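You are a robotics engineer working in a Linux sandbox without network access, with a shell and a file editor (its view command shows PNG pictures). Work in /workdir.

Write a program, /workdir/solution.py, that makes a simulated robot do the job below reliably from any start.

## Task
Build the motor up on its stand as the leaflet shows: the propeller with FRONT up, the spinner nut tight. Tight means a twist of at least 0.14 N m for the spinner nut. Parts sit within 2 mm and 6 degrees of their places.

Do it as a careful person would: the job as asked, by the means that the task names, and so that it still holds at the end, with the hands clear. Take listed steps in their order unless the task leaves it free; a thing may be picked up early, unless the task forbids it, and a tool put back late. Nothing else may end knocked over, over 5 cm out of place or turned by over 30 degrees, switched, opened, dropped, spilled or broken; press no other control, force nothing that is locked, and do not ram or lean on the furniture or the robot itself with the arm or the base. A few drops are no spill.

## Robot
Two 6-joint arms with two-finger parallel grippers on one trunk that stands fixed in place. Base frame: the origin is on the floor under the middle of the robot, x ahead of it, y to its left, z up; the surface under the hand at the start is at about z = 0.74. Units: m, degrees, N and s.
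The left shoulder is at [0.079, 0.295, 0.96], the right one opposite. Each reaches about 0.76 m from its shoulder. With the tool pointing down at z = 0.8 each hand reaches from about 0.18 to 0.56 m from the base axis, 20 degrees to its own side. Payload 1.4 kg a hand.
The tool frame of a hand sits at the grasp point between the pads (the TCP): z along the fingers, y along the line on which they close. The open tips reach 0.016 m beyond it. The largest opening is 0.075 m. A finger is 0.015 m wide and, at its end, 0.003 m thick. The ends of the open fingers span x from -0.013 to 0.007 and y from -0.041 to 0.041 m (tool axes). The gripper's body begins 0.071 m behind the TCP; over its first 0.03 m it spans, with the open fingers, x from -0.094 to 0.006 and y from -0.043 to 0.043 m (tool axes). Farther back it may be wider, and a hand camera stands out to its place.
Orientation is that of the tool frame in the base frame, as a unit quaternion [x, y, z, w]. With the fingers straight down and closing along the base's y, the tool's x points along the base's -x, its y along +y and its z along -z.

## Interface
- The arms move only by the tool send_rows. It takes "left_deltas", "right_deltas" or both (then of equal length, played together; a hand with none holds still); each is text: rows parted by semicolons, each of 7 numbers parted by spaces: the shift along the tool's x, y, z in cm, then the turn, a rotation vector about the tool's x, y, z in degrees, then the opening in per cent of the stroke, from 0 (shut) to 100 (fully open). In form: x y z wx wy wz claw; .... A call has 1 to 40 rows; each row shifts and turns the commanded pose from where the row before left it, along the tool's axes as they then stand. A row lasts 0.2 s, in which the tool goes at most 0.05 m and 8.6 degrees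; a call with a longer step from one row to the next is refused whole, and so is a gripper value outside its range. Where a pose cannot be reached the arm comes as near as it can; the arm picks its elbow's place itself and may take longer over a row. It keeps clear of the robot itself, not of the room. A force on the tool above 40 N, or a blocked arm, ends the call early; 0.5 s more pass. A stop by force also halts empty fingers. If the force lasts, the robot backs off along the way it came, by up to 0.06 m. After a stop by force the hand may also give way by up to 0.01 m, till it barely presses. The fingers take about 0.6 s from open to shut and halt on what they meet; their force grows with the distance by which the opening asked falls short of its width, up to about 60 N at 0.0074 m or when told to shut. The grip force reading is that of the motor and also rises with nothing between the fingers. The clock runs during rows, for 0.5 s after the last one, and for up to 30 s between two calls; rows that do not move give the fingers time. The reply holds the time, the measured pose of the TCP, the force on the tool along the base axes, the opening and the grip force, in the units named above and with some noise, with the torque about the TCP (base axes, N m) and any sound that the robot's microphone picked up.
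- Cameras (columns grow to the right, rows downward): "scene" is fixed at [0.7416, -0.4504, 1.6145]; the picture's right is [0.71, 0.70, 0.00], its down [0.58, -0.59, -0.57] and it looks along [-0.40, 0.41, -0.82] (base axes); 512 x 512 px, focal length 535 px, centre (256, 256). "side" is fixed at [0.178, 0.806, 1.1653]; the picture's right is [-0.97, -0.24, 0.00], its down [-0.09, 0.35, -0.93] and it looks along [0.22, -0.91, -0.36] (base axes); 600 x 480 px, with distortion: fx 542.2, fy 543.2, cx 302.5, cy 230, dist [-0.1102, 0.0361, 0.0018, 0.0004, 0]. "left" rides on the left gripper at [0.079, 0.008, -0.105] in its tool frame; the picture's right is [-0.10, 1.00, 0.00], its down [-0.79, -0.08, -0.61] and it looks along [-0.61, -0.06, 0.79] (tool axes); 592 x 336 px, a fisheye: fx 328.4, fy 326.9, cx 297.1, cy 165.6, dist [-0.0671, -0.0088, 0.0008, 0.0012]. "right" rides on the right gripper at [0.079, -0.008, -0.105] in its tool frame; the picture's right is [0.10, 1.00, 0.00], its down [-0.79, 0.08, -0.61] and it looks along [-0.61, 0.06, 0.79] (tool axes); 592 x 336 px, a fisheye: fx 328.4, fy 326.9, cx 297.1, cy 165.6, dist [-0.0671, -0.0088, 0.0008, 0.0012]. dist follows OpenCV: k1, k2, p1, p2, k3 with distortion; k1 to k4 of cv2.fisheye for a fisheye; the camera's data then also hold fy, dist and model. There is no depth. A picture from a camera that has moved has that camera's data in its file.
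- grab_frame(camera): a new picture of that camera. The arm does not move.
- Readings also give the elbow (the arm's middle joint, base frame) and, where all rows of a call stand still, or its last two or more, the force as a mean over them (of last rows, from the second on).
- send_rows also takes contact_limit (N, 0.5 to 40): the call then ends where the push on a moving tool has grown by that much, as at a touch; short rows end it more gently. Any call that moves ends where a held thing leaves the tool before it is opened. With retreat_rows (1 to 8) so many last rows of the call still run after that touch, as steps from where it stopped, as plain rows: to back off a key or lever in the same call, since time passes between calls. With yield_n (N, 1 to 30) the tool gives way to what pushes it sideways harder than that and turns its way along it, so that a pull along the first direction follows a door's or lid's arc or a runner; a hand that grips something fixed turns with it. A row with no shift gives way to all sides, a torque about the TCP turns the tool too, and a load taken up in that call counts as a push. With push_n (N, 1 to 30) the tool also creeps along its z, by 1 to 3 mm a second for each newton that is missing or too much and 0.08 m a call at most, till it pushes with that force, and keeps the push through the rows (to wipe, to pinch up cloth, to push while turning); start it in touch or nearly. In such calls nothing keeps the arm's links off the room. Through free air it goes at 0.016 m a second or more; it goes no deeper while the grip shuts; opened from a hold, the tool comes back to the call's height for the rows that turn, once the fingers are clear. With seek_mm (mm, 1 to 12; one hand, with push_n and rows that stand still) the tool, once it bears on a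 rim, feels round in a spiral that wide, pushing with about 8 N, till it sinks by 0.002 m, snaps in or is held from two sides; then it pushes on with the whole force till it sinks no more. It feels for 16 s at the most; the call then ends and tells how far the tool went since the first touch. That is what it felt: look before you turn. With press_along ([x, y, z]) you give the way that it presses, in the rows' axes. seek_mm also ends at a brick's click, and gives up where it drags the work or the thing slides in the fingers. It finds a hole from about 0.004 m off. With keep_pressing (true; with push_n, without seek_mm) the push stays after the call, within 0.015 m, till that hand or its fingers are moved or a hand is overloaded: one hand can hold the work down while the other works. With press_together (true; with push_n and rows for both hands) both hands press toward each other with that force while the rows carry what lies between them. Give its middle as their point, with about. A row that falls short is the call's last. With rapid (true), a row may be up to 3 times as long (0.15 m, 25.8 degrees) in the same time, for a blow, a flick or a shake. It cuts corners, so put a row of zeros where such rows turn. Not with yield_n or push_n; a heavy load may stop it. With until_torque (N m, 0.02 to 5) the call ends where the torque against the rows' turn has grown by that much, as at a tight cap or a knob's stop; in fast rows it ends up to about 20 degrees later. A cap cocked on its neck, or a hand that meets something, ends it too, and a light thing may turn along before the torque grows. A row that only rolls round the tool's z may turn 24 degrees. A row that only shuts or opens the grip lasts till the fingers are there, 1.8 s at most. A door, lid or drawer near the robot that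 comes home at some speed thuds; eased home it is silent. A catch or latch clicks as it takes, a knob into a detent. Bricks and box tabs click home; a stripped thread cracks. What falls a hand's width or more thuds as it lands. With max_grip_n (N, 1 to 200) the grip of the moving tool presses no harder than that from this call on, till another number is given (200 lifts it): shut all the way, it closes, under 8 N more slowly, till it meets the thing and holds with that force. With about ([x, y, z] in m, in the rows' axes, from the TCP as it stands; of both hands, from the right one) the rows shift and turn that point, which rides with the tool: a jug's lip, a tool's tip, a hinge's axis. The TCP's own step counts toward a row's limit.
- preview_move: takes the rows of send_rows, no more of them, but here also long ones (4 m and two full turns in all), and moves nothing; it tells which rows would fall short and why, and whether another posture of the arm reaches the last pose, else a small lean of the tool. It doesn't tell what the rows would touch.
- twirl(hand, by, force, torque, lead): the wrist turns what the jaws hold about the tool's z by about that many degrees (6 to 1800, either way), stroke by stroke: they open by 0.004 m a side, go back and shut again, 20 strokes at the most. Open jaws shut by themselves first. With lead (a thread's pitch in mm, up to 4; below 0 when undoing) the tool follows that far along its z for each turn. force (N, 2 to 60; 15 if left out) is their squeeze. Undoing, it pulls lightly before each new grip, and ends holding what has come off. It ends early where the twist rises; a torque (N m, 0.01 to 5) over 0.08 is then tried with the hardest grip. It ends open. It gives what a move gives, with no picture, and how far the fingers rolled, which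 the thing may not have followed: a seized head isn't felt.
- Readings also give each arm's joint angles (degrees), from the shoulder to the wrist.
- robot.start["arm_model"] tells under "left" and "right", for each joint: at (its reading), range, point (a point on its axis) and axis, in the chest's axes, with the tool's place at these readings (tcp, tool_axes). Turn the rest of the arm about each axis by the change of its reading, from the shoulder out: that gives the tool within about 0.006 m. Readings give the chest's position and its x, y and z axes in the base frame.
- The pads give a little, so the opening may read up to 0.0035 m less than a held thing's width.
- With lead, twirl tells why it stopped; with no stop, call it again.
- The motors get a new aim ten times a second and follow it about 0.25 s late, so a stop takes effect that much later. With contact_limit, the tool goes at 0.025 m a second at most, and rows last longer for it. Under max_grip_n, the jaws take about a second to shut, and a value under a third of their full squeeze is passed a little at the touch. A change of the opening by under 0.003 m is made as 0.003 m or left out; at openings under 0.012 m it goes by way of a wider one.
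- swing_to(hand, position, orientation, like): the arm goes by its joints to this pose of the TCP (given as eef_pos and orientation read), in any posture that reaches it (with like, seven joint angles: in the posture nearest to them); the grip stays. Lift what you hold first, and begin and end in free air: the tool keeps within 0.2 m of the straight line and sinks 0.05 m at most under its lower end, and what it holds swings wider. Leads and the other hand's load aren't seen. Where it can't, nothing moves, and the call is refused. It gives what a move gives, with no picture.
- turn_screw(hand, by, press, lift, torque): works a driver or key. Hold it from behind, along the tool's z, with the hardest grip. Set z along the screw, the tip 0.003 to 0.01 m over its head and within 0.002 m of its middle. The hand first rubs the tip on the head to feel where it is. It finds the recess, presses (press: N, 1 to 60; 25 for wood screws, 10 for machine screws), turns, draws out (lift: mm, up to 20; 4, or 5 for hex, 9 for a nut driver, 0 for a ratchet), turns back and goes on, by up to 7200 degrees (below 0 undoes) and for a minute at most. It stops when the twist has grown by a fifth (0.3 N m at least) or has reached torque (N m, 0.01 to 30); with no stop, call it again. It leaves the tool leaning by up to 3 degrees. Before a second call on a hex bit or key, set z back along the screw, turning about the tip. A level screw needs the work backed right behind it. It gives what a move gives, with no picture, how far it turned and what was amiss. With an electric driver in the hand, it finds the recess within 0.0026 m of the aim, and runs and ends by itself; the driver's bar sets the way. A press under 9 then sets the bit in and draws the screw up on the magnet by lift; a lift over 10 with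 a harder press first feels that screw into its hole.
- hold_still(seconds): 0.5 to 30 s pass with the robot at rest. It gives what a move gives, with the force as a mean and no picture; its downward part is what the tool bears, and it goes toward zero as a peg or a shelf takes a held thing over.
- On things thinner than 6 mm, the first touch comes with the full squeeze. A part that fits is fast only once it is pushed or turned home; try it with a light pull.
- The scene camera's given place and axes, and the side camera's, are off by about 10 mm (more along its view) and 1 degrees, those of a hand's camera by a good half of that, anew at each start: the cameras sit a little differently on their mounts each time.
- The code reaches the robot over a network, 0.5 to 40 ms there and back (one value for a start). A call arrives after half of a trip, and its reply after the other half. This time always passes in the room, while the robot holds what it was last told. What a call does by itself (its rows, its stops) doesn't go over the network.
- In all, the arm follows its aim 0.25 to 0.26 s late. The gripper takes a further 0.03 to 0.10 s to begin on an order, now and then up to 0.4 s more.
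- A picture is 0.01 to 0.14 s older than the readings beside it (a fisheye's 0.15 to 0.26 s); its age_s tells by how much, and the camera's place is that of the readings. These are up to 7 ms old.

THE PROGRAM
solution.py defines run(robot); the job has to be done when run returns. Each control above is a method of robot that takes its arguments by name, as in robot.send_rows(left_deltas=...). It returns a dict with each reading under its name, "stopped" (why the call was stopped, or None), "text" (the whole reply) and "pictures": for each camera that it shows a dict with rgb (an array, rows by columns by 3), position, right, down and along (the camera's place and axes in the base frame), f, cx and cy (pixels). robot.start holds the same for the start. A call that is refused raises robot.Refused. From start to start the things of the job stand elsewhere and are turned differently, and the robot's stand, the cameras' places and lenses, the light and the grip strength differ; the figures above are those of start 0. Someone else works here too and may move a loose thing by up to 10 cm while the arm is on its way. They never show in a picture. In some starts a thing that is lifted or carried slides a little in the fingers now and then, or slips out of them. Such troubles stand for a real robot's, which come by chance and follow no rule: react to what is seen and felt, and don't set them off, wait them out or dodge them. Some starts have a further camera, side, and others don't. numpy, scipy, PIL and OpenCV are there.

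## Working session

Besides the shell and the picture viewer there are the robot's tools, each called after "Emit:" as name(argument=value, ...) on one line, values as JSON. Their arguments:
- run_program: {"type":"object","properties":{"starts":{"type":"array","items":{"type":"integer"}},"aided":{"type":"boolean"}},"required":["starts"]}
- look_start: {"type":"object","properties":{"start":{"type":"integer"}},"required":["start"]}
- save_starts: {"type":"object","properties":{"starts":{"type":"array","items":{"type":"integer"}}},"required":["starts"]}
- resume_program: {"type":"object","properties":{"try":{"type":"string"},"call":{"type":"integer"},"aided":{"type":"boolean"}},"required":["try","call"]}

Start 0 reads:
t: 0.0
left_eef_pos: [0.3336, 0.2109, 0.9776]
left_orientation: [0.0, 1.0, -0.005, 0.001]
left_wrist_force: [1.1, -0.3, 0.8]
left_ft_torque: [0.01, 0.0, 0.0]
left_gripper_width: 0.0751
left_finger_force: 0.1
left_joint angles: [15.4, 12.3, 0.0, 91.4, 76.0, 89.5, 15.4]
left_elbow: [0.1338, 0.28, 1.2178]
right_eef_pos: [0.2602, -0.0846, 1.0037]
right_orientation: [-0.003, 1.0, -0.002, 0.003]
right_wrist_force: [0.3, 0.4, -0.3]
right_ft_torque: [-0.02, -0.01, 0.01]
right_gripper_width: 0.0751
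right_finger_force: 0.1
right_joint angles: [41.6, 11.9, 0.0, 86.0, 82.0, 90.3, 41.2]
right_elbow: [0.1159, -0.251, 1.218]
chest position: [-0.0, -0.0, 0.9599]
chest axes: [[1.0, 0.0, 0.0], [0.0, 1.0, 0.0], [0.0, 0.0, 1.0]]
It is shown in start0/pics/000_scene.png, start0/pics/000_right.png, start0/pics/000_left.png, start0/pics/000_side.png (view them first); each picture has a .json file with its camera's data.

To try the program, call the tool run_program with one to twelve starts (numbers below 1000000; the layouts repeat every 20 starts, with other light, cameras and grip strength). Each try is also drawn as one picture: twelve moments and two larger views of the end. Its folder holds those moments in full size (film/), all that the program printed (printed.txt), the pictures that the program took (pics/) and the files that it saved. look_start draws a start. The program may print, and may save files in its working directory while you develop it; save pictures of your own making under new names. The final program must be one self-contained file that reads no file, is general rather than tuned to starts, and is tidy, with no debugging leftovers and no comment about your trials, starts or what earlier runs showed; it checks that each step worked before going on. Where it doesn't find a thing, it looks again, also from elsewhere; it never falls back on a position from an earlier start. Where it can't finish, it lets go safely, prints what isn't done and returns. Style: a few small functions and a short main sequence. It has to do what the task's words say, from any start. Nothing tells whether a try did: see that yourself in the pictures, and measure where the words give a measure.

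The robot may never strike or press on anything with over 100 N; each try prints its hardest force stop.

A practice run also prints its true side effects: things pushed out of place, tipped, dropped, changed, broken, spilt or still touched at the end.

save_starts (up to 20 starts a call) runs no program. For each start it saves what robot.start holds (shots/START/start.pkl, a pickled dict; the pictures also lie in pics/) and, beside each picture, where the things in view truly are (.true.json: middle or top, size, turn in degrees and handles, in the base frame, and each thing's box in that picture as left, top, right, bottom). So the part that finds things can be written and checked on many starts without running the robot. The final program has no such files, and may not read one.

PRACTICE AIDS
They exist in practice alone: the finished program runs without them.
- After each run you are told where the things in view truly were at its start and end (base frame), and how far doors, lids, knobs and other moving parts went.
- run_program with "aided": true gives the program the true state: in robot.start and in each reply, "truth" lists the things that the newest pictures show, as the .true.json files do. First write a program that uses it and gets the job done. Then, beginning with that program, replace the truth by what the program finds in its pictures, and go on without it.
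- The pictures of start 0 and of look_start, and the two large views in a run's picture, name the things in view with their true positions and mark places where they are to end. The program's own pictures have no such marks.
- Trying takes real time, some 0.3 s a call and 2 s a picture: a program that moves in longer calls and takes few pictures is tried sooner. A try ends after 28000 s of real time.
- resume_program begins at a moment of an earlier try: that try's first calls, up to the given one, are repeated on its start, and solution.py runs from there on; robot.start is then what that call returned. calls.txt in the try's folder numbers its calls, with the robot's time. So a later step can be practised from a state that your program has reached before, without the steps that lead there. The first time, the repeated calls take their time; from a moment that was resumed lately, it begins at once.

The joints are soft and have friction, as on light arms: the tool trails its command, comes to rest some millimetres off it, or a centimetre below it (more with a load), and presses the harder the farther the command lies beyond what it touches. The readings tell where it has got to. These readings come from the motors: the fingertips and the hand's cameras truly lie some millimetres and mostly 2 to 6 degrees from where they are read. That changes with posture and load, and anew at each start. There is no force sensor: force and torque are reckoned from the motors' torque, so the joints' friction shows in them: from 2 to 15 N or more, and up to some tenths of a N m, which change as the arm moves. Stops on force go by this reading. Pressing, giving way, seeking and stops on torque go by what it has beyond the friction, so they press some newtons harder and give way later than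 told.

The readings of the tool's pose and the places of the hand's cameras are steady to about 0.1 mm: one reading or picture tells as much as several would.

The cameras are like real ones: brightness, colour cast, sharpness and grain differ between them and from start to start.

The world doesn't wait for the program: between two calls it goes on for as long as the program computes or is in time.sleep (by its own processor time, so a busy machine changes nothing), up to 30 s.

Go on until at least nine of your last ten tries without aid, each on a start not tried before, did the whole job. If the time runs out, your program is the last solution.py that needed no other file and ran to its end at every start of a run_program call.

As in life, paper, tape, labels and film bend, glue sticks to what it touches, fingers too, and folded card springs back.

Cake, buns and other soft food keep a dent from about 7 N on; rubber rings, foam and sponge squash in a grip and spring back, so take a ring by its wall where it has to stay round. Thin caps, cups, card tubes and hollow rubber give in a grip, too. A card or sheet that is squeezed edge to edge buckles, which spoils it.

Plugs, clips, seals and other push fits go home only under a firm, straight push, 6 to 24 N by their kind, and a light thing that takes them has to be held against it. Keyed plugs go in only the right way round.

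```bash
cd /workdir; ls -laR . | head -50; cat start0/pics/*.json; nproc; free -g; python3 -c "import cv2, scipy, numpy; print(cv2.__version__, scipy.__version__, numpy.__version__)"; pip list 2>/dev/null | head -80
```

```text
.:
total 16
drwxr-xr-x  4 agent agent 4096 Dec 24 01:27 .
drwxr-xr-x 22 root  root  4096 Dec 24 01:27 ..
drwxr-xr-x  2 agent agent 4096 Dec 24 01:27 pics
drwxr-xr-x  3 agent agent 4096 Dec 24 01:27 start0

./pics:
total 8
drwxr-xr-x 2 agent agent 4096 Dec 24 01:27 .
drwxr-xr-x 4 agent agent 4096 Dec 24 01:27 ..

./start0:
total 12
drwxr-xr-x 3 agent agent 4096 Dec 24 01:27 .
drwxr-xr-x 4 agent agent 4096 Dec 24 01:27 ..
drwxr-xr-x 2 agent agent 4096 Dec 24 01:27 pics

./start0/pics:
total 1292
drwxr-xr-x 2 agent agent   4096 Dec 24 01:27 .
drwxr-xr-x 3 agent agent   4096 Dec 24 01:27 ..
-rw-r--r-- 1 agent agent    276 Jan  1  1970 000_left.json
-rw-r--r-- 1 agent agent 242259 Jan  1  1970 000_left.png
-rw-r--r-- 1 agent agent    276 Jan  1  1970 000_right.json
-rw-r--r-- 1 agent agent 254146 Jan  1  1970 000_right.png
-rw-r--r-- 1 agent agent    197 Jan  1  1970 000_scene.json
-rw-r--r-- 1 agent agent 399483 Jan  1  1970 000_scene.png
-rw-r--r-- 1 agent agent    275 Jan  1  1970 000_side.json
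-rw-r--r-- 1 agent agent 393088 Jan  1  1970 000_side.png
{"position": [0.2549, 0.2189, 1.0818], "right": [0.0979, 0.9951, -0.0108], "down": [0.7859, -0.0706, 0.6143], "along": [0.6105, -0.0687, -0.789], "f": 328.4, "cx": 297.1, "cy": 165.6, "fy": 326.9, "dist": [-0.0671, -0.0088, 0.0008, 0.0012], "model": "fisheye", "age_s": 0.185}{"position": [0.1797, -0.0921, 1.1081], "right": [-0.1047, 0.9945, -0.004], "down": [0.7838, 0.0851, 0.6152], "along": [0.6121, 0.0612, -0.7883], "f": 328.4, "cx": 297.1, "cy": 165.6, "fy": 326.9, "dist": [-0.0671, -0.0088, 0.0008, 0.0012], "model": "fisheye", "age_s": 0.185}{"position": [0.7416, -0.4504, 1.6145], "right": [0.7124, 0.7018, 0.0], "down": [0.5772, -0.586, -0.5687], "along": [-0.3991, 0.4052, -0.8225], "f": 534.8, "cx": 256.0, "cy": 256.0, "age_s": 0.033}{"position": [0.178, 0.806, 1.1653], "right": [-0.9716, -0.2366, 0.0], "down": [-0.0852, 0.3499, -0.9329], "along": [0.2208, -0.9064, -0.3601], "f": 542.2, "cx": 302.5, "cy": 230.0, "fy": 543.2, "dist": [-0.1102, 0.0361, 0.0018, 0.0004, 0], "model": "radial", "age_s": 0.037}2
               total        used        free      shared  buff/cache   available
Mem:               3           0           3           0           0           3
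Swap:              0           0           0
4.12.0 1.16.1 2.3.5
```

View /workdir/start0/pics/000_scene.png

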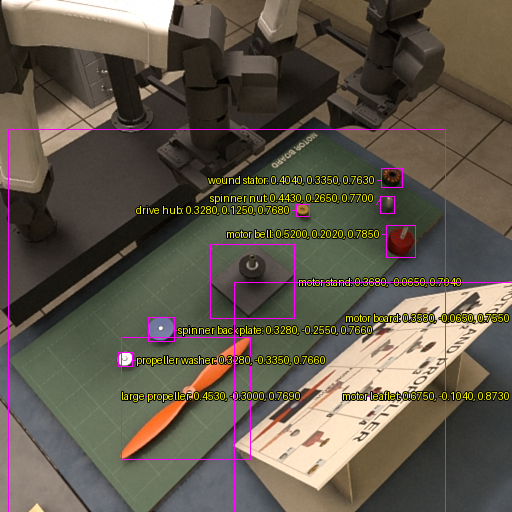

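View /workdir/start0/pics/000_right.png

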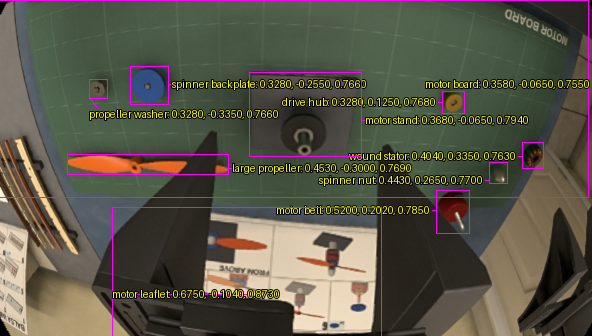

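View /workdir/start0/pics/000_left.png

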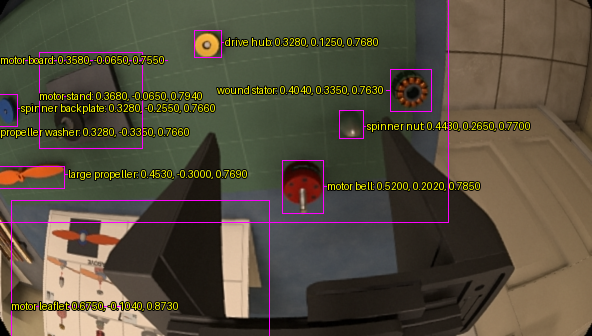

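View /workdir/start0/pics/000_side.png

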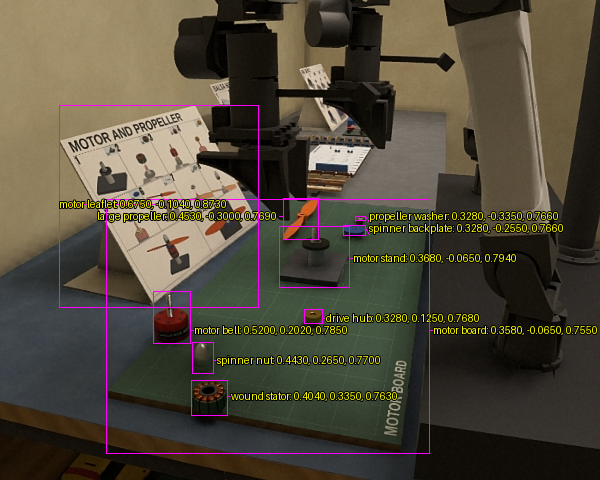

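Emit:
save_starts(starts=[0,1,2,3,4,5,6,7,8,9,10,11,12,13,14,15,16,17,18,19])

```text
shots/0: start.pkl, pics/000_scene.true.json, pics/000_right.true.json, pics/000_left.true.json, pics/000_side.true.json
shots/1: start.pkl, pics/000_scene.true.json, pics/000_right.true.json, pics/000_left.true.json, pics/000_side.true.json
shots/2: start.pkl, pics/000_scene.true.json, pics/000_right.true.json, pics/000_left.true.json, pics/000_side.true.json
shots/3: start.pkl, pics/000_scene.true.json, pics/000_right.true.json, pics/000_left.true.json, pics/000_side.true.json
shots/4: start.pkl, pics/000_scene.true.json, pics/000_right.true.json, pics/000_left.true.json, pics/000_side.true.json
shots/5: start.pkl, pics/000_scene.true.json, pics/000_right.true.json, pics/000_left.true.json, pics/000_side.true.json
shots/6: start.pkl, pics/000_scene.true.json, pics/000_right.true.json, pics/000_left.true.json, pics/000_side.true.json
shots/7: start.pkl, pics/000_scene.true.json, pics/000_right.true.json, pics/000_left.true.json, pics/000_side.true.json
shots/8: start.pkl, pics/000_scene.true.json, pics/000_right.true.json, pics/000_left.true.json, pics/000_side.true.json
shots/9: start.pkl, pics/000_scene.true.json, pics/000_right.true.json, pics/000_left.true.json, pics/000_side.true.json
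shots/10: start.pkl, pics/000_scene.true.json, pics/000_right.true.json, pics/000_left.true.json, pics/000_side.true.json
shots/11: start.pkl, pics/000_scene.true.json, pics/000_right.true.json, pics/000_left.true.json, pics/000_side.true.json
shots/12: start.pkl, pics/000_scene.true.json, pics/000_right.true.json, pics/000_left.true.json, pics/000_side.true.json
shots/13: start.pkl, pics/000_scene.true.json, pics/000_right.true.json, pics/000_left.true.json, pics/000_side.true.json
shots/14: start.pkl, pics/000_scene.true.json, pics/000_right.true.json, pics/000_left.true.json, pics/000_side.true.json
shots/15: start.pkl, pics/000_scene.true.json, pics/000_right.true.json, pics/000_left.true.json, pics/000_side.true.json
shots/16: start.pkl, pics/000_scene.true.json, pics/000_right.true.json, pics/000_left.true.json, pics/000_side.true.json
shots/17: start.pkl, pics/000_scene.true.json, pics/000_right.true.json, pics/000_left.true.json, pics/000_side.true.json
shots/18: start.pkl, pics/000_scene.true.json, pics/000_right.true.json, pics/000_left.true.json, pics/000_side.true.json
shots/19: start.pkl, pics/000_scene.true.json, pics/000_right.true.json, pics/000_left.true.json, pics/000_side.true.json
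```

```bash
cd /workdir; mkdir -p dev view; python3 -c "
import json,pickle,glob,numpy as np
from PIL import Image
for i in range(20):
    s=pickle.load(open(f'shots/{i}/start.pkl','rb'))
    th={}
    for f in glob.glob(f'shots/{i}/pics/*.true.json'):
        for t in json.load(open(f))['things']: th[t['name']]=t
    print('==',i,s['left_eef_pos'],s['right_eef_pos'],s['chest position'],list(s['pictures']), s['pictures']['scene']['position'],s['pictures']['side']['position'] if 'side' in s['pictures'] else '')
    for n,t in th.items(): print('  ',n,t['centre'],t['size'],t['yaw'],t['tilt'],t['foot_top_z'])
for cam in ['scene','left','right','side']:
    ims=[pickle.load(open(f'shots/{i}/start.pkl','rb'))['pictures'][cam]['rgb'] for i in range(20)]
    print(set(i.shape for i in ims))
    for k in range(2):
        try:
            sub=ims[k*12:k*12+12]; sub+= [np.zeros_like(sub[0])]*(12-len(sub))
            Image.fromarray(np.vstack([np.hstack(sub[r*4:r*4+4]) for r in range(3)])).save(f'view/{cam}{k}.png')
        except Exception as e: print(e)
"
```

```text
== 0 [0.3336, 0.2109, 0.9776] [0.2602, -0.0846, 1.0037] [-0.0, -0.0, 0.9599] ['scene', 'right', 'left', 'side'] [ 0.7416 -0.4504  1.6145] [0.178  0.806  1.1653]
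   wound stator [0.404, 0.335, 0.763] [0.041, 0.041, 0.022] -24.0 0 [0.752, 0.774]
   motor bell [0.52, 0.202, 0.785] [0.05, 0.05, 0.067] -134.0 0 [0.752, 0.819]
   drive hub [0.328, 0.125, 0.768] [0.026, 0.026, 0.008] -90.0 0 [0.764, 0.772]
   spinner backplate [0.328, -0.255, 0.766] [0.046, 0.046, 0.005] -90.0 0 [0.764, 0.769]
   large propeller [0.453, -0.3, 0.769] [0.28, 0.027, 0.011] -90.0 0 [0.764, 0.775]
   propeller washer [0.328, -0.335, 0.766] [0.024, 0.024, 0.004] -90.0 0 [0.764, 0.768]
   spinner nut [0.443, 0.265, 0.77] [0.026, 0.026, 0.036] -90.0 0 [0.752, 0.787]
   motor stand [0.368, -0.065, 0.794] [0.124, 0.104, 0.084] -90.0 0 [0.752, 0.836]
   motor board [0.358, -0.065, 0.755] [0.82, 0.36, 0.03] -90.0 0 [0.74, 0.77]
   motor leaflet [0.675, -0.104, 0.873] [0.42, 0.193, 0.265] -96.0 0 [0.74, 1.005]
== 1 [0.2937, 0.1608, 0.9774] [0.2829, -0.4313, 0.9745] [0.0002, -0.0001, 0.96] ['scene', 'right', 'left', 'side'] [0.7159 0.4354 1.6427] [-0.0067  0.7268  1.0932]
   wound stator [0.523, 0.344, 0.763] [0.041, 0.041, 0.022] 13.0 0 [0.752, 0.774]
   motor bell [0.604, 0.054, 0.785] [0.05, 0.05, 0.067] -163.0 0 [0.752, 0.819]
   drive hub [0.428, 0.125, 0.768] [0.026, 0.026, 0.008] -90.0 0 [0.764, 0.772]
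   spinner backplate [0.428, -0.255, 0.766] [0.046, 0.046, 0.005] -90.0 0 [0.764, 0.769]
   large propeller [0.553, -0.3, 0.769] [0.28, 0.027, 0.011] -90.0 0 [0.764, 0.775]
   propeller washer [0.428, -0.335, 0.766] [0.024, 0.024, 0.004] -90.0 0 [0.764, 0.768]
   spinner nut [0.543, 0.265, 0.77] [0.026, 0.026, 0.036] -90.0 0 [0.752, 0.787]
   motor stand [0.468, -0.065, 0.794] [0.124, 0.104, 0.084] -90.0 0 [0.752, 0.836]
   motor board [0.458, -0.065, 0.755] [0.82, 0.36, 0.03] -90.0 0 [0.74, 0.77]
== 2 [0.2861, 0.1708, 1.0135] [0.2613, -0.0812, 1.0277] [0.0, 0.0001, 0.9602] ['scene', 'right', 'left', 'side'] [-0.4056 -0.7931  1.5735] [ 0.0213 -0.8554  1.124 ]
   wound stator [0.349, 0.179, 0.763] [0.041, 0.041, 0.022] -164.0 0 [0.752, 0.774]
   motor bell [0.506, 0.141, 0.785] [0.05, 0.05, 0.067] -21.0 0 [0.752, 0.819]
   drive hub [0.328, 0.125, 0.768] [0.026, 0.026, 0.008] -90.0 0 [0.764, 0.772]
   spinner backplate [0.328, -0.255, 0.766] [0.046, 0.046, 0.005] -90.0 0 [0.764, 0.769]
   large propeller [0.453, -0.3, 0.769] [0.28, 0.027, 0.011] -90.0 0 [0.764, 0.775]
   propeller washer [0.328, -0.335, 0.766] [0.024, 0.024, 0.004] -90.0 0 [0.764, 0.768]
   spinner nut [0.443, 0.265, 0.77] [0.026, 0.026, 0.036] -90.0 0 [0.752, 0.787]
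   motor stand [0.368, -0.065, 0.794] [0.124, 0.104, 0.084] -90.0 0 [0.752, 0.836]
   motor board [0.358, -0.065, 0.755] [0.82, 0.36, 0.03] -90.0 0 [0.74, 0.77]
== 3 [0.2386, 0.4941, 0.9762] [0.3164, -0.1089, 0.9781] [-0.0, 0.0, 0.96] ['scene', 'right', 'left', 'side'] [ 0.7889 -0.6463  1.4695] [-0.0624 -1.1753  1.1604]
   wound stator [0.563, 0.305, 0.763] [0.041, 0.041, 0.022] -179.0 0 [0.752, 0.774]
   motor bell [0.38, 0.227, 0.785] [0.05, 0.05, 0.067] -169.0 0 [0.752, 0.819]
   drive hub [0.378, 0.125, 0.768] [0.026, 0.026, 0.008] -90.0 0 [0.764, 0.772]
   spinner backplate [0.378, -0.255, 0.766] [0.046, 0.046, 0.005] -90.0 0 [0.764, 0.769]
   large propeller [0.503, -0.3, 0.769] [0.28, 0.027, 0.011] -90.0 0 [0.764, 0.775]
   propeller washer [0.378, -0.335, 0.766] [0.024, 0.024, 0.004] -90.0 0 [0.764, 0.768]
   spinner nut [0.478, 0.275, 0.77] [0.026, 0.026, 0.036] 121.0 0 [0.752, 0.787]
   motor stand [0.418, -0.065, 0.794] [0.124, 0.104, 0.084] -90.0 0 [0.752, 0.836]
   motor board [0.408, -0.065, 0.755] [0.82, 0.36, 0.03] -90.0 0 [0.74, 0.77]
   motor leaflet [0.724, -0.131, 0.873] [0.42, 0.193, 0.265] -88.0 0 [0.74, 1.005]
== 4 [0.3064, 0.247, 0.9773] [0.2695, -0.0489, 0.9775] [0.0001, 0.0001, 0.9601] ['scene', 'right', 'left', 'side'] [ 0.6126 -0.4338  1.6363] [-0.0417 -1.141   1.2174]
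   wound stator [0.342, 0.325, 0.763] [0.041, 0.041, 0.022] -179.0 0 [0.752, 0.774]
   motor bell [0.52, 0.276, 0.785] [0.05, 0.05, 0.067] 153.0 0 [0.752, 0.819]
   drive hub [0.328, 0.175, 0.768] [0.026, 0.026, 0.008] -90.0 0 [0.764, 0.772]
   spinner backplate [0.328, -0.205, 0.766] [0.046, 0.046, 0.005] -90.0 0 [0.764, 0.769]
   large propeller [0.453, -0.25, 0.769] [0.28, 0.027, 0.011] -90.0 0 [0.764, 0.775]
   propeller washer [0.328, -0.285, 0.766] [0.024, 0.024, 0.004] -90.0 0 [0.764, 0.768]
   spinner nut [0.443, 0.315, 0.77] [0.026, 0.026, 0.036] -90.0 0 [0.752, 0.787]
   motor stand [0.368, -0.015, 0.794] [0.124, 0.104, 0.084] -90.0 0 [0.752, 0.836]
   motor board [0.358, -0.015, 0.755] [0.82, 0.36, 0.03] -90.0 0 [0.74, 0.77]
   motor leaflet [0.674, -0.117, 0.873] [0.42, 0.193, 0.265] -87.0 0 [0.74, 1.005]
== 5 [0.2976, 0.1534, 1.0303] [0.2616, -0.0763, 1.0192] [-0.0001, 0.0, 0.9597] ['scene', 'right', 'left', 'side'] [ 0.5586 -1.0442  1.6329] [ 0.1358 -0.9179  1.0839]
   wound stator [0.286, 0.235, 0.763] [0.041, 0.041, 0.022] -80.0 0 [0.752, 0.774]
   motor bell [0.256, -0.049, 0.785] [0.05, 0.05, 0.067] -73.0 0 [0.752, 0.819]
   drive hub [0.328, 0.125, 0.768] [0.026, 0.026, 0.008] -90.0 0 [0.764, 0.772]
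   spinner backplate [0.328, -0.255, 0.766] [0.046, 0.046, 0.005] -90.0 0 [0.764, 0.769]
   large propeller [0.453, -0.3, 0.769] [0.28, 0.027, 0.011] -90.0 0 [0.764, 0.775]
   propeller washer [0.328, -0.335, 0.766] [0.024, 0.024, 0.004] -90.0 0 [0.764, 0.768]
   spinner nut [0.443, 0.265, 0.77] [0.026, 0.026, 0.036] -90.0 0 [0.752, 0.787]
   motor stand [0.368, -0.065, 0.794] [0.124, 0.104, 0.084] -90.0 0 [0.752, 0.836]
   motor board [0.358, -0.065, 0.755] [0.82, 0.36, 0.03] -90.0 0 [0.74, 0.77]
   motor leaflet [0.66, -0.129, 0.873] [0.42, 0.193, 0.265] -90.0 0 [0.74, 1.005]
== 6 [0.2394, 0.4913, 1.0042] [0.2654, -0.0678, 0.9778] [0.0002, -0.0, 0.96] ['scene', 'right', 'left', 'side'] [0.4947 0.6203 1.6426] [-0.1293 -1.0884  1.2839]
   wound stator [0.519, 0.073, 0.763] [0.041, 0.041, 0.022] 97.0 0 [0.752, 0.774]
   motor bell [0.46, 0.184, 0.785] [0.05, 0.05, 0.067] -46.0 0 [0.752, 0.819]
   drive hub [0.328, 0.175, 0.768] [0.026, 0.026, 0.008] -90.0 0 [0.764, 0.772]
   spinner backplate [0.328, -0.205, 0.766] [0.046, 0.046, 0.005] -90.0 0 [0.764, 0.769]
   large propeller [0.453, -0.25, 0.769] [0.28, 0.027, 0.011] -90.0 0 [0.764, 0.775]
   propeller washer [0.328, -0.285, 0.766] [0.024, 0.024, 0.004] -90.0 0 [0.764, 0.768]
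   spinner nut [0.443, 0.315, 0.77] [0.026, 0.026, 0.036] -90.0 0 [0.752, 0.787]
   motor stand [0.368, -0.015, 0.794] [0.124, 0.104, 0.084] -90.0 0 [0.752, 0.836]
   motor board [0.358, -0.015, 0.755] [0.82, 0.36, 0.03] -90.0 0 [0.74, 0.77]
== 7 [0.2705, 0.4519, 1.0126] [0.2995, -0.1389, 0.9781] [-0.0001, 0.0, 0.9599] ['scene', 'right', 'left', 'side'] [ 0.7533 -0.6928  1.4699] [-0.1405  0.7436  1.2226]
   wound stator [0.5, 0.024, 0.763] [0.041, 0.041, 0.022] 140.0 0 [0.752, 0.774]
   motor bell [0.487, 0.196, 0.785] [0.05, 0.05, 0.067] -88.0 0 [0.752, 0.819]
   drive hub [0.328, 0.075, 0.768] [0.026, 0.026, 0.008] -90.0 0 [0.764, 0.772]
   spinner backplate [0.328, -0.305, 0.766] [0.046, 0.046, 0.005] -90.0 0 [0.764, 0.769]
   large propeller [0.453, -0.35, 0.769] [0.28, 0.027, 0.011] -90.0 0 [0.764, 0.775]
   propeller washer [0.328, -0.385, 0.766] [0.024, 0.024, 0.004] -90.0 0 [0.764, 0.768]
   spinner nut [0.428, 0.258, 0.77] [0.026, 0.026, 0.036] -144.0 0 [0.752, 0.787]
   motor stand [0.368, -0.115, 0.794] [0.124, 0.104, 0.084] -90.0 0 [0.752, 0.836]
   motor board [0.358, -0.115, 0.755] [0.82, 0.36, 0.03] -90.0 0 [0.74, 0.77]
   motor leaflet [0.692, -0.054, 0.873] [0.42, 0.193, 0.265] -98.0 0 [0.74, 1.005]
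== 8 [0.3292, 0.2939, 0.9773] [0.2726, 0.0047, 0.9788] [-0.0, 0.0002, 0.9601] ['scene', 'right', 'left', 'side'] [ 0.6267 -0.629   1.4123] [ 0.1208 -0.774   1.127 ]
   wound stator [0.533, 0.31, 0.763] [0.041, 0.041, 0.022] 63.0 0 [0.752, 0.774]
   motor bell [0.51, 0.096, 0.785] [0.05, 0.05, 0.067] 132.0 0 [0.752, 0.819]
   drive hub [0.328, 0.225, 0.768] [0.026, 0.026, 0.008] -90.0 0 [0.764, 0.772]
   spinner backplate [0.328, -0.155, 0.766] [0.046, 0.046, 0.005] -90.0 0 [0.764, 0.769]
   large propeller [0.453, -0.2, 0.769] [0.28, 0.027, 0.011] -90.0 0 [0.764, 0.775]
   propeller washer [0.328, -0.235, 0.766] [0.024, 0.024, 0.004] -90.0 0 [0.764, 0.768]
   spinner nut [0.443, 0.365, 0.77] [0.026, 0.026, 0.036] -90.0 0 [0.752, 0.787]
   motor stand [0.368, 0.035, 0.794] [0.124, 0.104, 0.084] -90.0 0 [0.752, 0.836]
   motor board [0.358, 0.035, 0.755] [0.82, 0.36, 0.03] -90.0 0 [0.74, 0.77]
== 9 [0.3169, 0.2287, 0.9767] [0.3136, -0.1107, 0.9778] [0.0002, -0.0001, 0.96] ['scene', 'right', 'left', 'side'] [ 0.7641 -0.6552  1.9337] [ 0.025  -0.8124  1.2153]
   wound stator [0.357, 0.285, 0.763] [0.041, 0.041, 0.022] -126.0 0 [0.752, 0.774]
   motor bell [0.515, 0.089, 0.785] [0.05, 0.05, 0.067] 155.0 0 [0.752, 0.819]
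   drive hub [0.378, 0.125, 0.768] [0.026, 0.026, 0.008] -90.0 0 [0.764, 0.772]
   spinner backplate [0.378, -0.255, 0.766] [0.046, 0.046, 0.005] -90.0 0 [0.764, 0.769]
   large propeller [0.503, -0.3, 0.769] [0.28, 0.027, 0.011] -90.0 0 [0.764, 0.775]
   propeller washer [0.378, -0.335, 0.766] [0.024, 0.024, 0.004] -90.0 0 [0.764, 0.768]
   spinner nut [0.5, 0.252, 0.77] [0.026, 0.026, 0.036] -132.0 0 [0.752, 0.787]
   motor stand [0.418, -0.065, 0.794] [0.124, 0.104, 0.084] -90.0 0 [0.752, 0.836]
   motor board [0.408, -0.065, 0.755] [0.82, 0.36, 0.03] -90.0 0 [0.74, 0.77]
   motor leaflet [0.73, -0.015, 0.873] [0.42, 0.193, 0.265] -86.0 0 [0.74, 1.005]
== 10 [0.2905, 0.3498, 0.9776] [0.2712, -0.0204, 0.9779] [-0.0001, -0.0001, 0.9601] ['scene', 'right', 'left', 'side'] [ 0.679  -0.4391  1.5323] [-0.0729  1.1804  1.2315]
   wound stator [0.45, 0.223, 0.763] [0.041, 0.041, 0.022] -54.0 0 [0.752, 0.774]
   motor bell [0.332, 0.406, 0.785] [0.05, 0.05, 0.067] -132.0 0 [0.752, 0.819]
   drive hub [0.328, 0.275, 0.768] [0.026, 0.026, 0.008] -90.0 0 [0.764, 0.772]
   spinner backplate [0.328, -0.105, 0.766] [0.046, 0.046, 0.005] -90.0 0 [0.764, 0.769]
   large propeller [0.453, -0.15, 0.769] [0.28, 0.027, 0.011] -90.0 0 [0.764, 0.775]
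   propeller washer [0.328, -0.185, 0.766] [0.024, 0.024, 0.004] -90.0 0 [0.764, 0.768]
   spinner nut [0.443, 0.415, 0.77] [0.026, 0.026, 0.036] -90.0 0 [0.752, 0.787]
   motor stand [0.368, 0.085, 0.794] [0.124, 0.104, 0.084] -90.0 0 [0.752, 0.836]
   motor board [0.358, 0.085, 0.755] [0.82, 0.36, 0.03] -90.0 0 [0.74, 0.77]
   motor leaflet [0.665, 0.009, 0.873] [0.42, 0.193, 0.265] -87.0 0 [0.74, 1.005]
== 11 [0.294, 0.26, 0.9768] [0.3073, -0.3754, 0.9737] [0.0, -0.0001, 0.9599] ['scene', 'right', 'left', 'side'] [ 0.1044 -0.3612  1.6563] [0.3617 0.9205 1.1442]
   wound stator [0.587, 0.383, 0.763] [0.041, 0.041, 0.022] -104.0 0 [0.752, 0.774]
   motor bell [0.552, 0.266, 0.785] [0.05, 0.05, 0.067] 165.0 0 [0.752, 0.819]
   drive hub [0.428, 0.275, 0.768] [0.026, 0.026, 0.008] -90.0 0 [0.764, 0.772]
   spinner backplate [0.428, -0.105, 0.766] [0.046, 0.046, 0.005] -90.0 0 [0.764, 0.769]
   large propeller [0.553, -0.15, 0.769] [0.28, 0.027, 0.011] -90.0 0 [0.764, 0.775]
   propeller washer [0.428, -0.185, 0.766] [0.024, 0.024, 0.004] -90.0 0 [0.764, 0.768]
   spinner nut [0.532, 0.446, 0.77] [0.026, 0.026, 0.036] -23.0 0 [0.752, 0.787]
   motor stand [0.468, 0.085, 0.794] [0.124, 0.104, 0.084] -90.0 0 [0.752, 0.836]
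   motor board [0.458, 0.085, 0.755] [0.82, 0.36, 0.03] -90.0 0 [0.74, 0.77]
   trailing edge strip [0.68, -0.428, 0.755] [0.33, 0.059, 0.007] 6.0 0 [0.752, 0.759]
   top spar [0.683, -0.48, 0.756] [0.33, 0.006, 0.008] 0.0 0 [0.752, 0.76]
== 12 [0.3013, 0.1411, 0.9782] [0.3128, -0.1121, 0.9784] [0.0001, -0.0001, 0.96] ['scene', 'right', 'left', 'side'] [ 0.6539 -0.4702  1.6568] [ 0.0827 -0.8738  1.119 ]
   wound stator [0.485, 0.005, 0.763] [0.041, 0.041, 0.022] 147.0 0 [0.752, 0.774]
   motor bell [0.484, 0.363, 0.781] [0.05, 0.05, 0.067] 162.0 24 [0.737, 0.825]
   drive hub [0.328, 0.125, 0.768] [0.026, 0.026, 0.008] -90.0 0 [0.764, 0.772]
   spinner backplate [0.328, -0.255, 0.766] [0.046, 0.046, 0.005] -90.0 0 [0.764, 0.769]
   large propeller [0.453, -0.3, 0.769] [0.28, 0.027, 0.011] -90.0 0 [0.764, 0.775]
   propeller washer [0.328, -0.335, 0.766] [0.024, 0.024, 0.004] -90.0 0 [0.764, 0.768]
   spinner nut [0.443, 0.265, 0.77] [0.026, 0.026, 0.036] -90.0 0 [0.752, 0.787]
   motor stand [0.368, -0.065, 0.794] [0.124, 0.104, 0.084] -90.0 0 [0.752, 0.836]
   motor board [0.358, -0.065, 0.755] [0.82, 0.36, 0.03] -90.0 0 [0.74, 0.77]
   motor leaflet [0.679, 0.035, 0.873] [0.42, 0.193, 0.265] -91.0 0 [0.74, 1.005]
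== 13 [0.2939, 0.264, 1.0061] [0.2679, -0.0437, 0.9782] [-0.0, 0.0001, 0.9601] ['scene', 'right', 'left', 'side'] [ 0.8408 -0.4804  1.5213] [0.2193 0.8681 1.0809]
   wound stator [0.393, 0.38, 0.763] [0.041, 0.041, 0.022] 22.0 0 [0.752, 0.774]
   motor bell [0.574, 0.342, 0.785] [0.05, 0.05, 0.067] -164.0 0 [0.752, 0.819]
   drive hub [0.378, 0.175, 0.768] [0.026, 0.026, 0.008] -90.0 0 [0.764, 0.772]
   spinner backplate [0.378, -0.205, 0.766] [0.046, 0.046, 0.005] -90.0 0 [0.764, 0.769]
   large propeller [0.503, -0.25, 0.769] [0.28, 0.027, 0.011] -90.0 0 [0.764, 0.775]
   propeller washer [0.378, -0.285, 0.766] [0.024, 0.024, 0.004] -90.0 0 [0.764, 0.768]
   spinner nut [0.512, 0.359, 0.77] [0.026, 0.026, 0.036] -153.0 0 [0.752, 0.787]
   motor stand [0.418, -0.015, 0.794] [0.124, 0.104, 0.084] -90.0 0 [0.752, 0.836]
   motor board [0.408, -0.015, 0.755] [0.82, 0.36, 0.03] -90.0 0 [0.74, 0.77]
== 14 [0.3209, 0.234, 1.025] [0.3197, -0.1003, 0.9774] [0.0001, -0.0001, 0.96] ['scene', 'right', 'left', 'side'] [ 0.8052 -0.3097  1.6053] [ 0.0538 -1.1532  1.2767]
   wound stator [0.495, 0.058, 0.763] [0.041, 0.041, 0.022] -39.0 0 [0.752, 0.774]
   motor bell [0.341, 0.274, 0.785] [0.05, 0.05, 0.067] 49.0 0 [0.752, 0.819]
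   drive hub [0.328, 0.175, 0.768] [0.026, 0.026, 0.008] -90.0 0 [0.764, 0.772]
   spinner backplate [0.328, -0.205, 0.766] [0.046, 0.046, 0.005] -90.0 0 [0.764, 0.769]
   large propeller [0.453, -0.25, 0.769] [0.28, 0.027, 0.011] -90.0 0 [0.764, 0.775]
   propeller washer [0.328, -0.285, 0.766] [0.024, 0.024, 0.004] -90.0 0 [0.764, 0.768]
   spinner nut [0.455, 0.352, 0.77] [0.026, 0.026, 0.036] 132.0 0 [0.752, 0.787]
   motor stand [0.368, -0.015, 0.794] [0.124, 0.104, 0.084] -90.0 0 [0.752, 0.836]
   motor board [0.358, -0.015, 0.755] [0.82, 0.36, 0.03] -90.0 0 [0.74, 0.77]
   motor leaflet [0.666, -0.102, 0.873] [0.42, 0.193, 0.265] -87.0 0 [0.74, 1.005]
== 15 [0.2134, 0.5046, 1.0278] [0.2954, -0.4076, 0.9738] [0.0, 0.0001, 0.9601] ['scene', 'right', 'left', 'side'] [ 0.6044 -0.7629  1.3874] [ 4.0000e-04 -1.1605e+00  1.1484e+00]
   wound stator [0.495, 0.157, 0.763] [0.041, 0.041, 0.022] -48.0 0 [0.752, 0.774]
   motor bell [0.519, -0.017, 0.785] [0.05, 0.05, 0.067] -74.0 0 [0.752, 0.819]
   drive hub [0.378, 0.225, 0.768] [0.026, 0.026, 0.008] -90.0 0 [0.764, 0.772]
   spinner backplate [0.378, -0.155, 0.766] [0.046, 0.046, 0.005] -90.0 0 [0.764, 0.769]
   large propeller [0.503, -0.2, 0.769] [0.28, 0.027, 0.011] -90.0 0 [0.764, 0.775]
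   propeller washer [0.378, -0.235, 0.766] [0.024, 0.024, 0.004] -90.0 0 [0.764, 0.768]
   spinner nut [0.493, 0.365, 0.77] [0.026, 0.026, 0.036] -90.0 0 [0.752, 0.787]
   trailing edge strip [0.63, -0.478, 0.755] [0.33, 0.059, 0.007] 6.0 0 [0.752, 0.759]
   top spar [0.633, -0.53, 0.756] [0.33, 0.006, 0.008] 0.0 0 [0.752, 0.76]
   leading edge dowel [0.633, -0.564, 0.756] [0.33, 0.008, 0.008] 0.0 0 [0.752, 0.76]
   rear spar [0.632, -0.596, 0.757] [0.343, 0.004, 0.011] 0.0 0 [0.752, 0.763]
== 16 [0.3212, 0.2872, 0.9778] [0.3088, -0.3708, 0.9741] [0.0, -0.0, 0.9601] ['scene', 'right', 'left', 'side'] [ 0.6463 -0.9558  1.5843] [-0.2468  1.0296  1.312 ]
   wound stator [0.268, 0.342, 0.763] [0.041, 0.041, 0.022] 119.0 0 [0.752, 0.774]
   motor bell [0.415, 0.296, 0.785] [0.05, 0.05, 0.067] 50.0 0 [0.752, 0.819]
   drive hub [0.328, 0.225, 0.768] [0.026, 0.026, 0.008] -90.0 0 [0.764, 0.772]
   spinner backplate [0.328, -0.155, 0.766] [0.046, 0.046, 0.005] -90.0 0 [0.764, 0.769]
   large propeller [0.453, -0.2, 0.769] [0.28, 0.027, 0.011] -90.0 0 [0.764, 0.775]
   propeller washer [0.328, -0.235, 0.766] [0.024, 0.024, 0.004] -90.0 0 [0.764, 0.768]
   spinner nut [0.429, 0.386, 0.77] [0.026, 0.026, 0.036] 47.0 0 [0.752, 0.787]
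   motor stand [0.368, 0.035, 0.794] [0.124, 0.104, 0.084] -90.0 0 [0.752, 0.836]
   motor board [0.358, 0.035, 0.755] [0.82, 0.36, 0.03] -90.0 0 [0.74, 0.77]
   trailing edge strip [0.58, -0.478, 0.755] [0.33, 0.059, 0.007] 6.0 0 [0.752, 0.759]
   top spar [0.583, -0.53, 0.756] [0.33, 0.006, 0.008] 0.0 0 [0.752, 0.76]
   leading edge dowel [0.583, -0.564, 0.756] [0.33, 0.008, 0.008] 0.0 0 [0.752, 0.76]
   rear spar [0.581, -0.596, 0.757] [0.343, 0.004, 0.011] 0.0 0 [0.752, 0.763]
   main spar [0.581, -0.628, 0.759] [0.343, 0.005, 0.014] 0.0 0 [0.752, 0.766]
   motor leaflet [0.688, 0.079, 0.873] [0.42, 0.193, 0.265] -85.0 0 [0.74, 1.005]
== 17 [0.3663, 0.2101, 0.9776] [0.267, -0.4611, 0.9759] [-0.0001, 0.0, 0.9601] ['scene', 'right', 'left', 'side'] [ 0.7306 -0.7132  1.3624] [ 0.0515 -0.1668  1.7495]
   wound stator [0.456, 0.041, 0.763] [0.041, 0.041, 0.022] 126.0 0 [0.752, 0.774]
   motor bell [0.499, 0.299, 0.785] [0.05, 0.05, 0.067] -26.0 0 [0.752, 0.819]
   drive hub [0.328, 0.125, 0.768] [0.026, 0.026, 0.008] -90.0 0 [0.764, 0.772]
   spinner backplate [0.328, -0.255, 0.766] [0.046, 0.046, 0.005] -90.0 0 [0.764, 0.769]
   large propeller [0.453, -0.3, 0.769] [0.28, 0.027, 0.011] -90.0 0 [0.764, 0.775]
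   propeller washer [0.328, -0.335, 0.766] [0.024, 0.024, 0.004] -90.0 0 [0.764, 0.768]
   spinner nut [0.428, 0.233, 0.77] [0.026, 0.026, 0.036] -17.0 0 [0.752, 0.787]
   motor stand [0.368, -0.065, 0.794] [0.124, 0.104, 0.084] -90.0 0 [0.752, 0.836]
   motor board [0.358, -0.065, 0.755] [0.82, 0.36, 0.03] -90.0 0 [0.74, 0.77]
   trailing edge strip [0.58, -0.578, 0.755] [0.33, 0.059, 0.007] 6.0 0 [0.752, 0.759]
   top spar [0.583, -0.63, 0.756] [0.33, 0.006, 0.008] 0.0 0 [0.752, 0.76]
   leading edge dowel [0.583, -0.664, 0.756] [0.33, 0.008, 0.008] 0.0 0 [0.752, 0.76]
== 18 [0.3136, 0.2396, 0.9772] [0.2698, -0.0362, 1.0027] [-0.0, 0.0001, 0.9599] ['scene', 'right', 'left', 'side'] [0.8536 0.4739 1.5241] [0.1693 0.8601 1.2106]
   wound stator [0.298, 0.146, 0.763] [0.041, 0.041, 0.022] -117.0 0 [0.752, 0.774]
   motor bell [0.476, 0.212, 0.785] [0.05, 0.05, 0.067] -40.0 0 [0.752, 0.819]
   drive hub [0.378, 0.225, 0.768] [0.026, 0.026, 0.008] -90.0 0 [0.764, 0.772]
   spinner backplate [0.378, -0.155, 0.766] [0.046, 0.046, 0.005] -90.0 0 [0.764, 0.769]
   large propeller [0.503, -0.2, 0.769] [0.28, 0.027, 0.011] -90.0 0 [0.764, 0.775]
   propeller washer [0.378, -0.235, 0.766] [0.024, 0.024, 0.004] -90.0 0 [0.764, 0.768]
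   spinner nut [0.49, 0.397, 0.77] [0.026, 0.026, 0.036] -105.0 0 [0.752, 0.787]
   motor stand [0.418, 0.035, 0.794] [0.124, 0.104, 0.084] -90.0 0 [0.752, 0.836]
   motor board [0.408, 0.035, 0.755] [0.82, 0.36, 0.03] -90.0 0 [0.74, 0.77]
== 19 [0.2871, 0.1693, 1.0253] [0.3051, -0.1317, 0.9779] [0.0, -0.0, 0.96] ['scene', 'right', 'left', 'side'] [0.4624 0.7091 1.3806] [-0.071  -0.8581  1.1285]
   wound stator [0.375, 0.248, 0.763] [0.041, 0.041, 0.022] 52.0 0 [0.752, 0.774]
   motor bell [0.449, 0.12, 0.785] [0.05, 0.05, 0.067] 18.0 0 [0.752, 0.819]
   drive hub [0.378, 0.075, 0.768] [0.026, 0.026, 0.008] -90.0 0 [0.764, 0.772]
   spinner backplate [0.378, -0.305, 0.766] [0.046, 0.046, 0.005] -90.0 0 [0.764, 0.769]
   large propeller [0.503, -0.35, 0.769] [0.28, 0.027, 0.011] -90.0 0 [0.764, 0.775]
   propeller washer [0.378, -0.385, 0.766] [0.024, 0.024, 0.004] -90.0 0 [0.764, 0.768]
   spinner nut [0.493, 0.215, 0.77] [0.026, 0.026, 0.036] -90.0 0 [0.752, 0.787]
   motor stand [0.418, -0.115, 0.794] [0.124, 0.104, 0.084] -90.0 0 [0.752, 0.836]
   motor board [0.408, -0.115, 0.755] [0.82, 0.36, 0.03] -90.0 0 [0.74, 0.77]
{(512, 512, 3)}
{(336, 592, 3)}
{(336, 592, 3)}
{(480, 600, 3)}
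```

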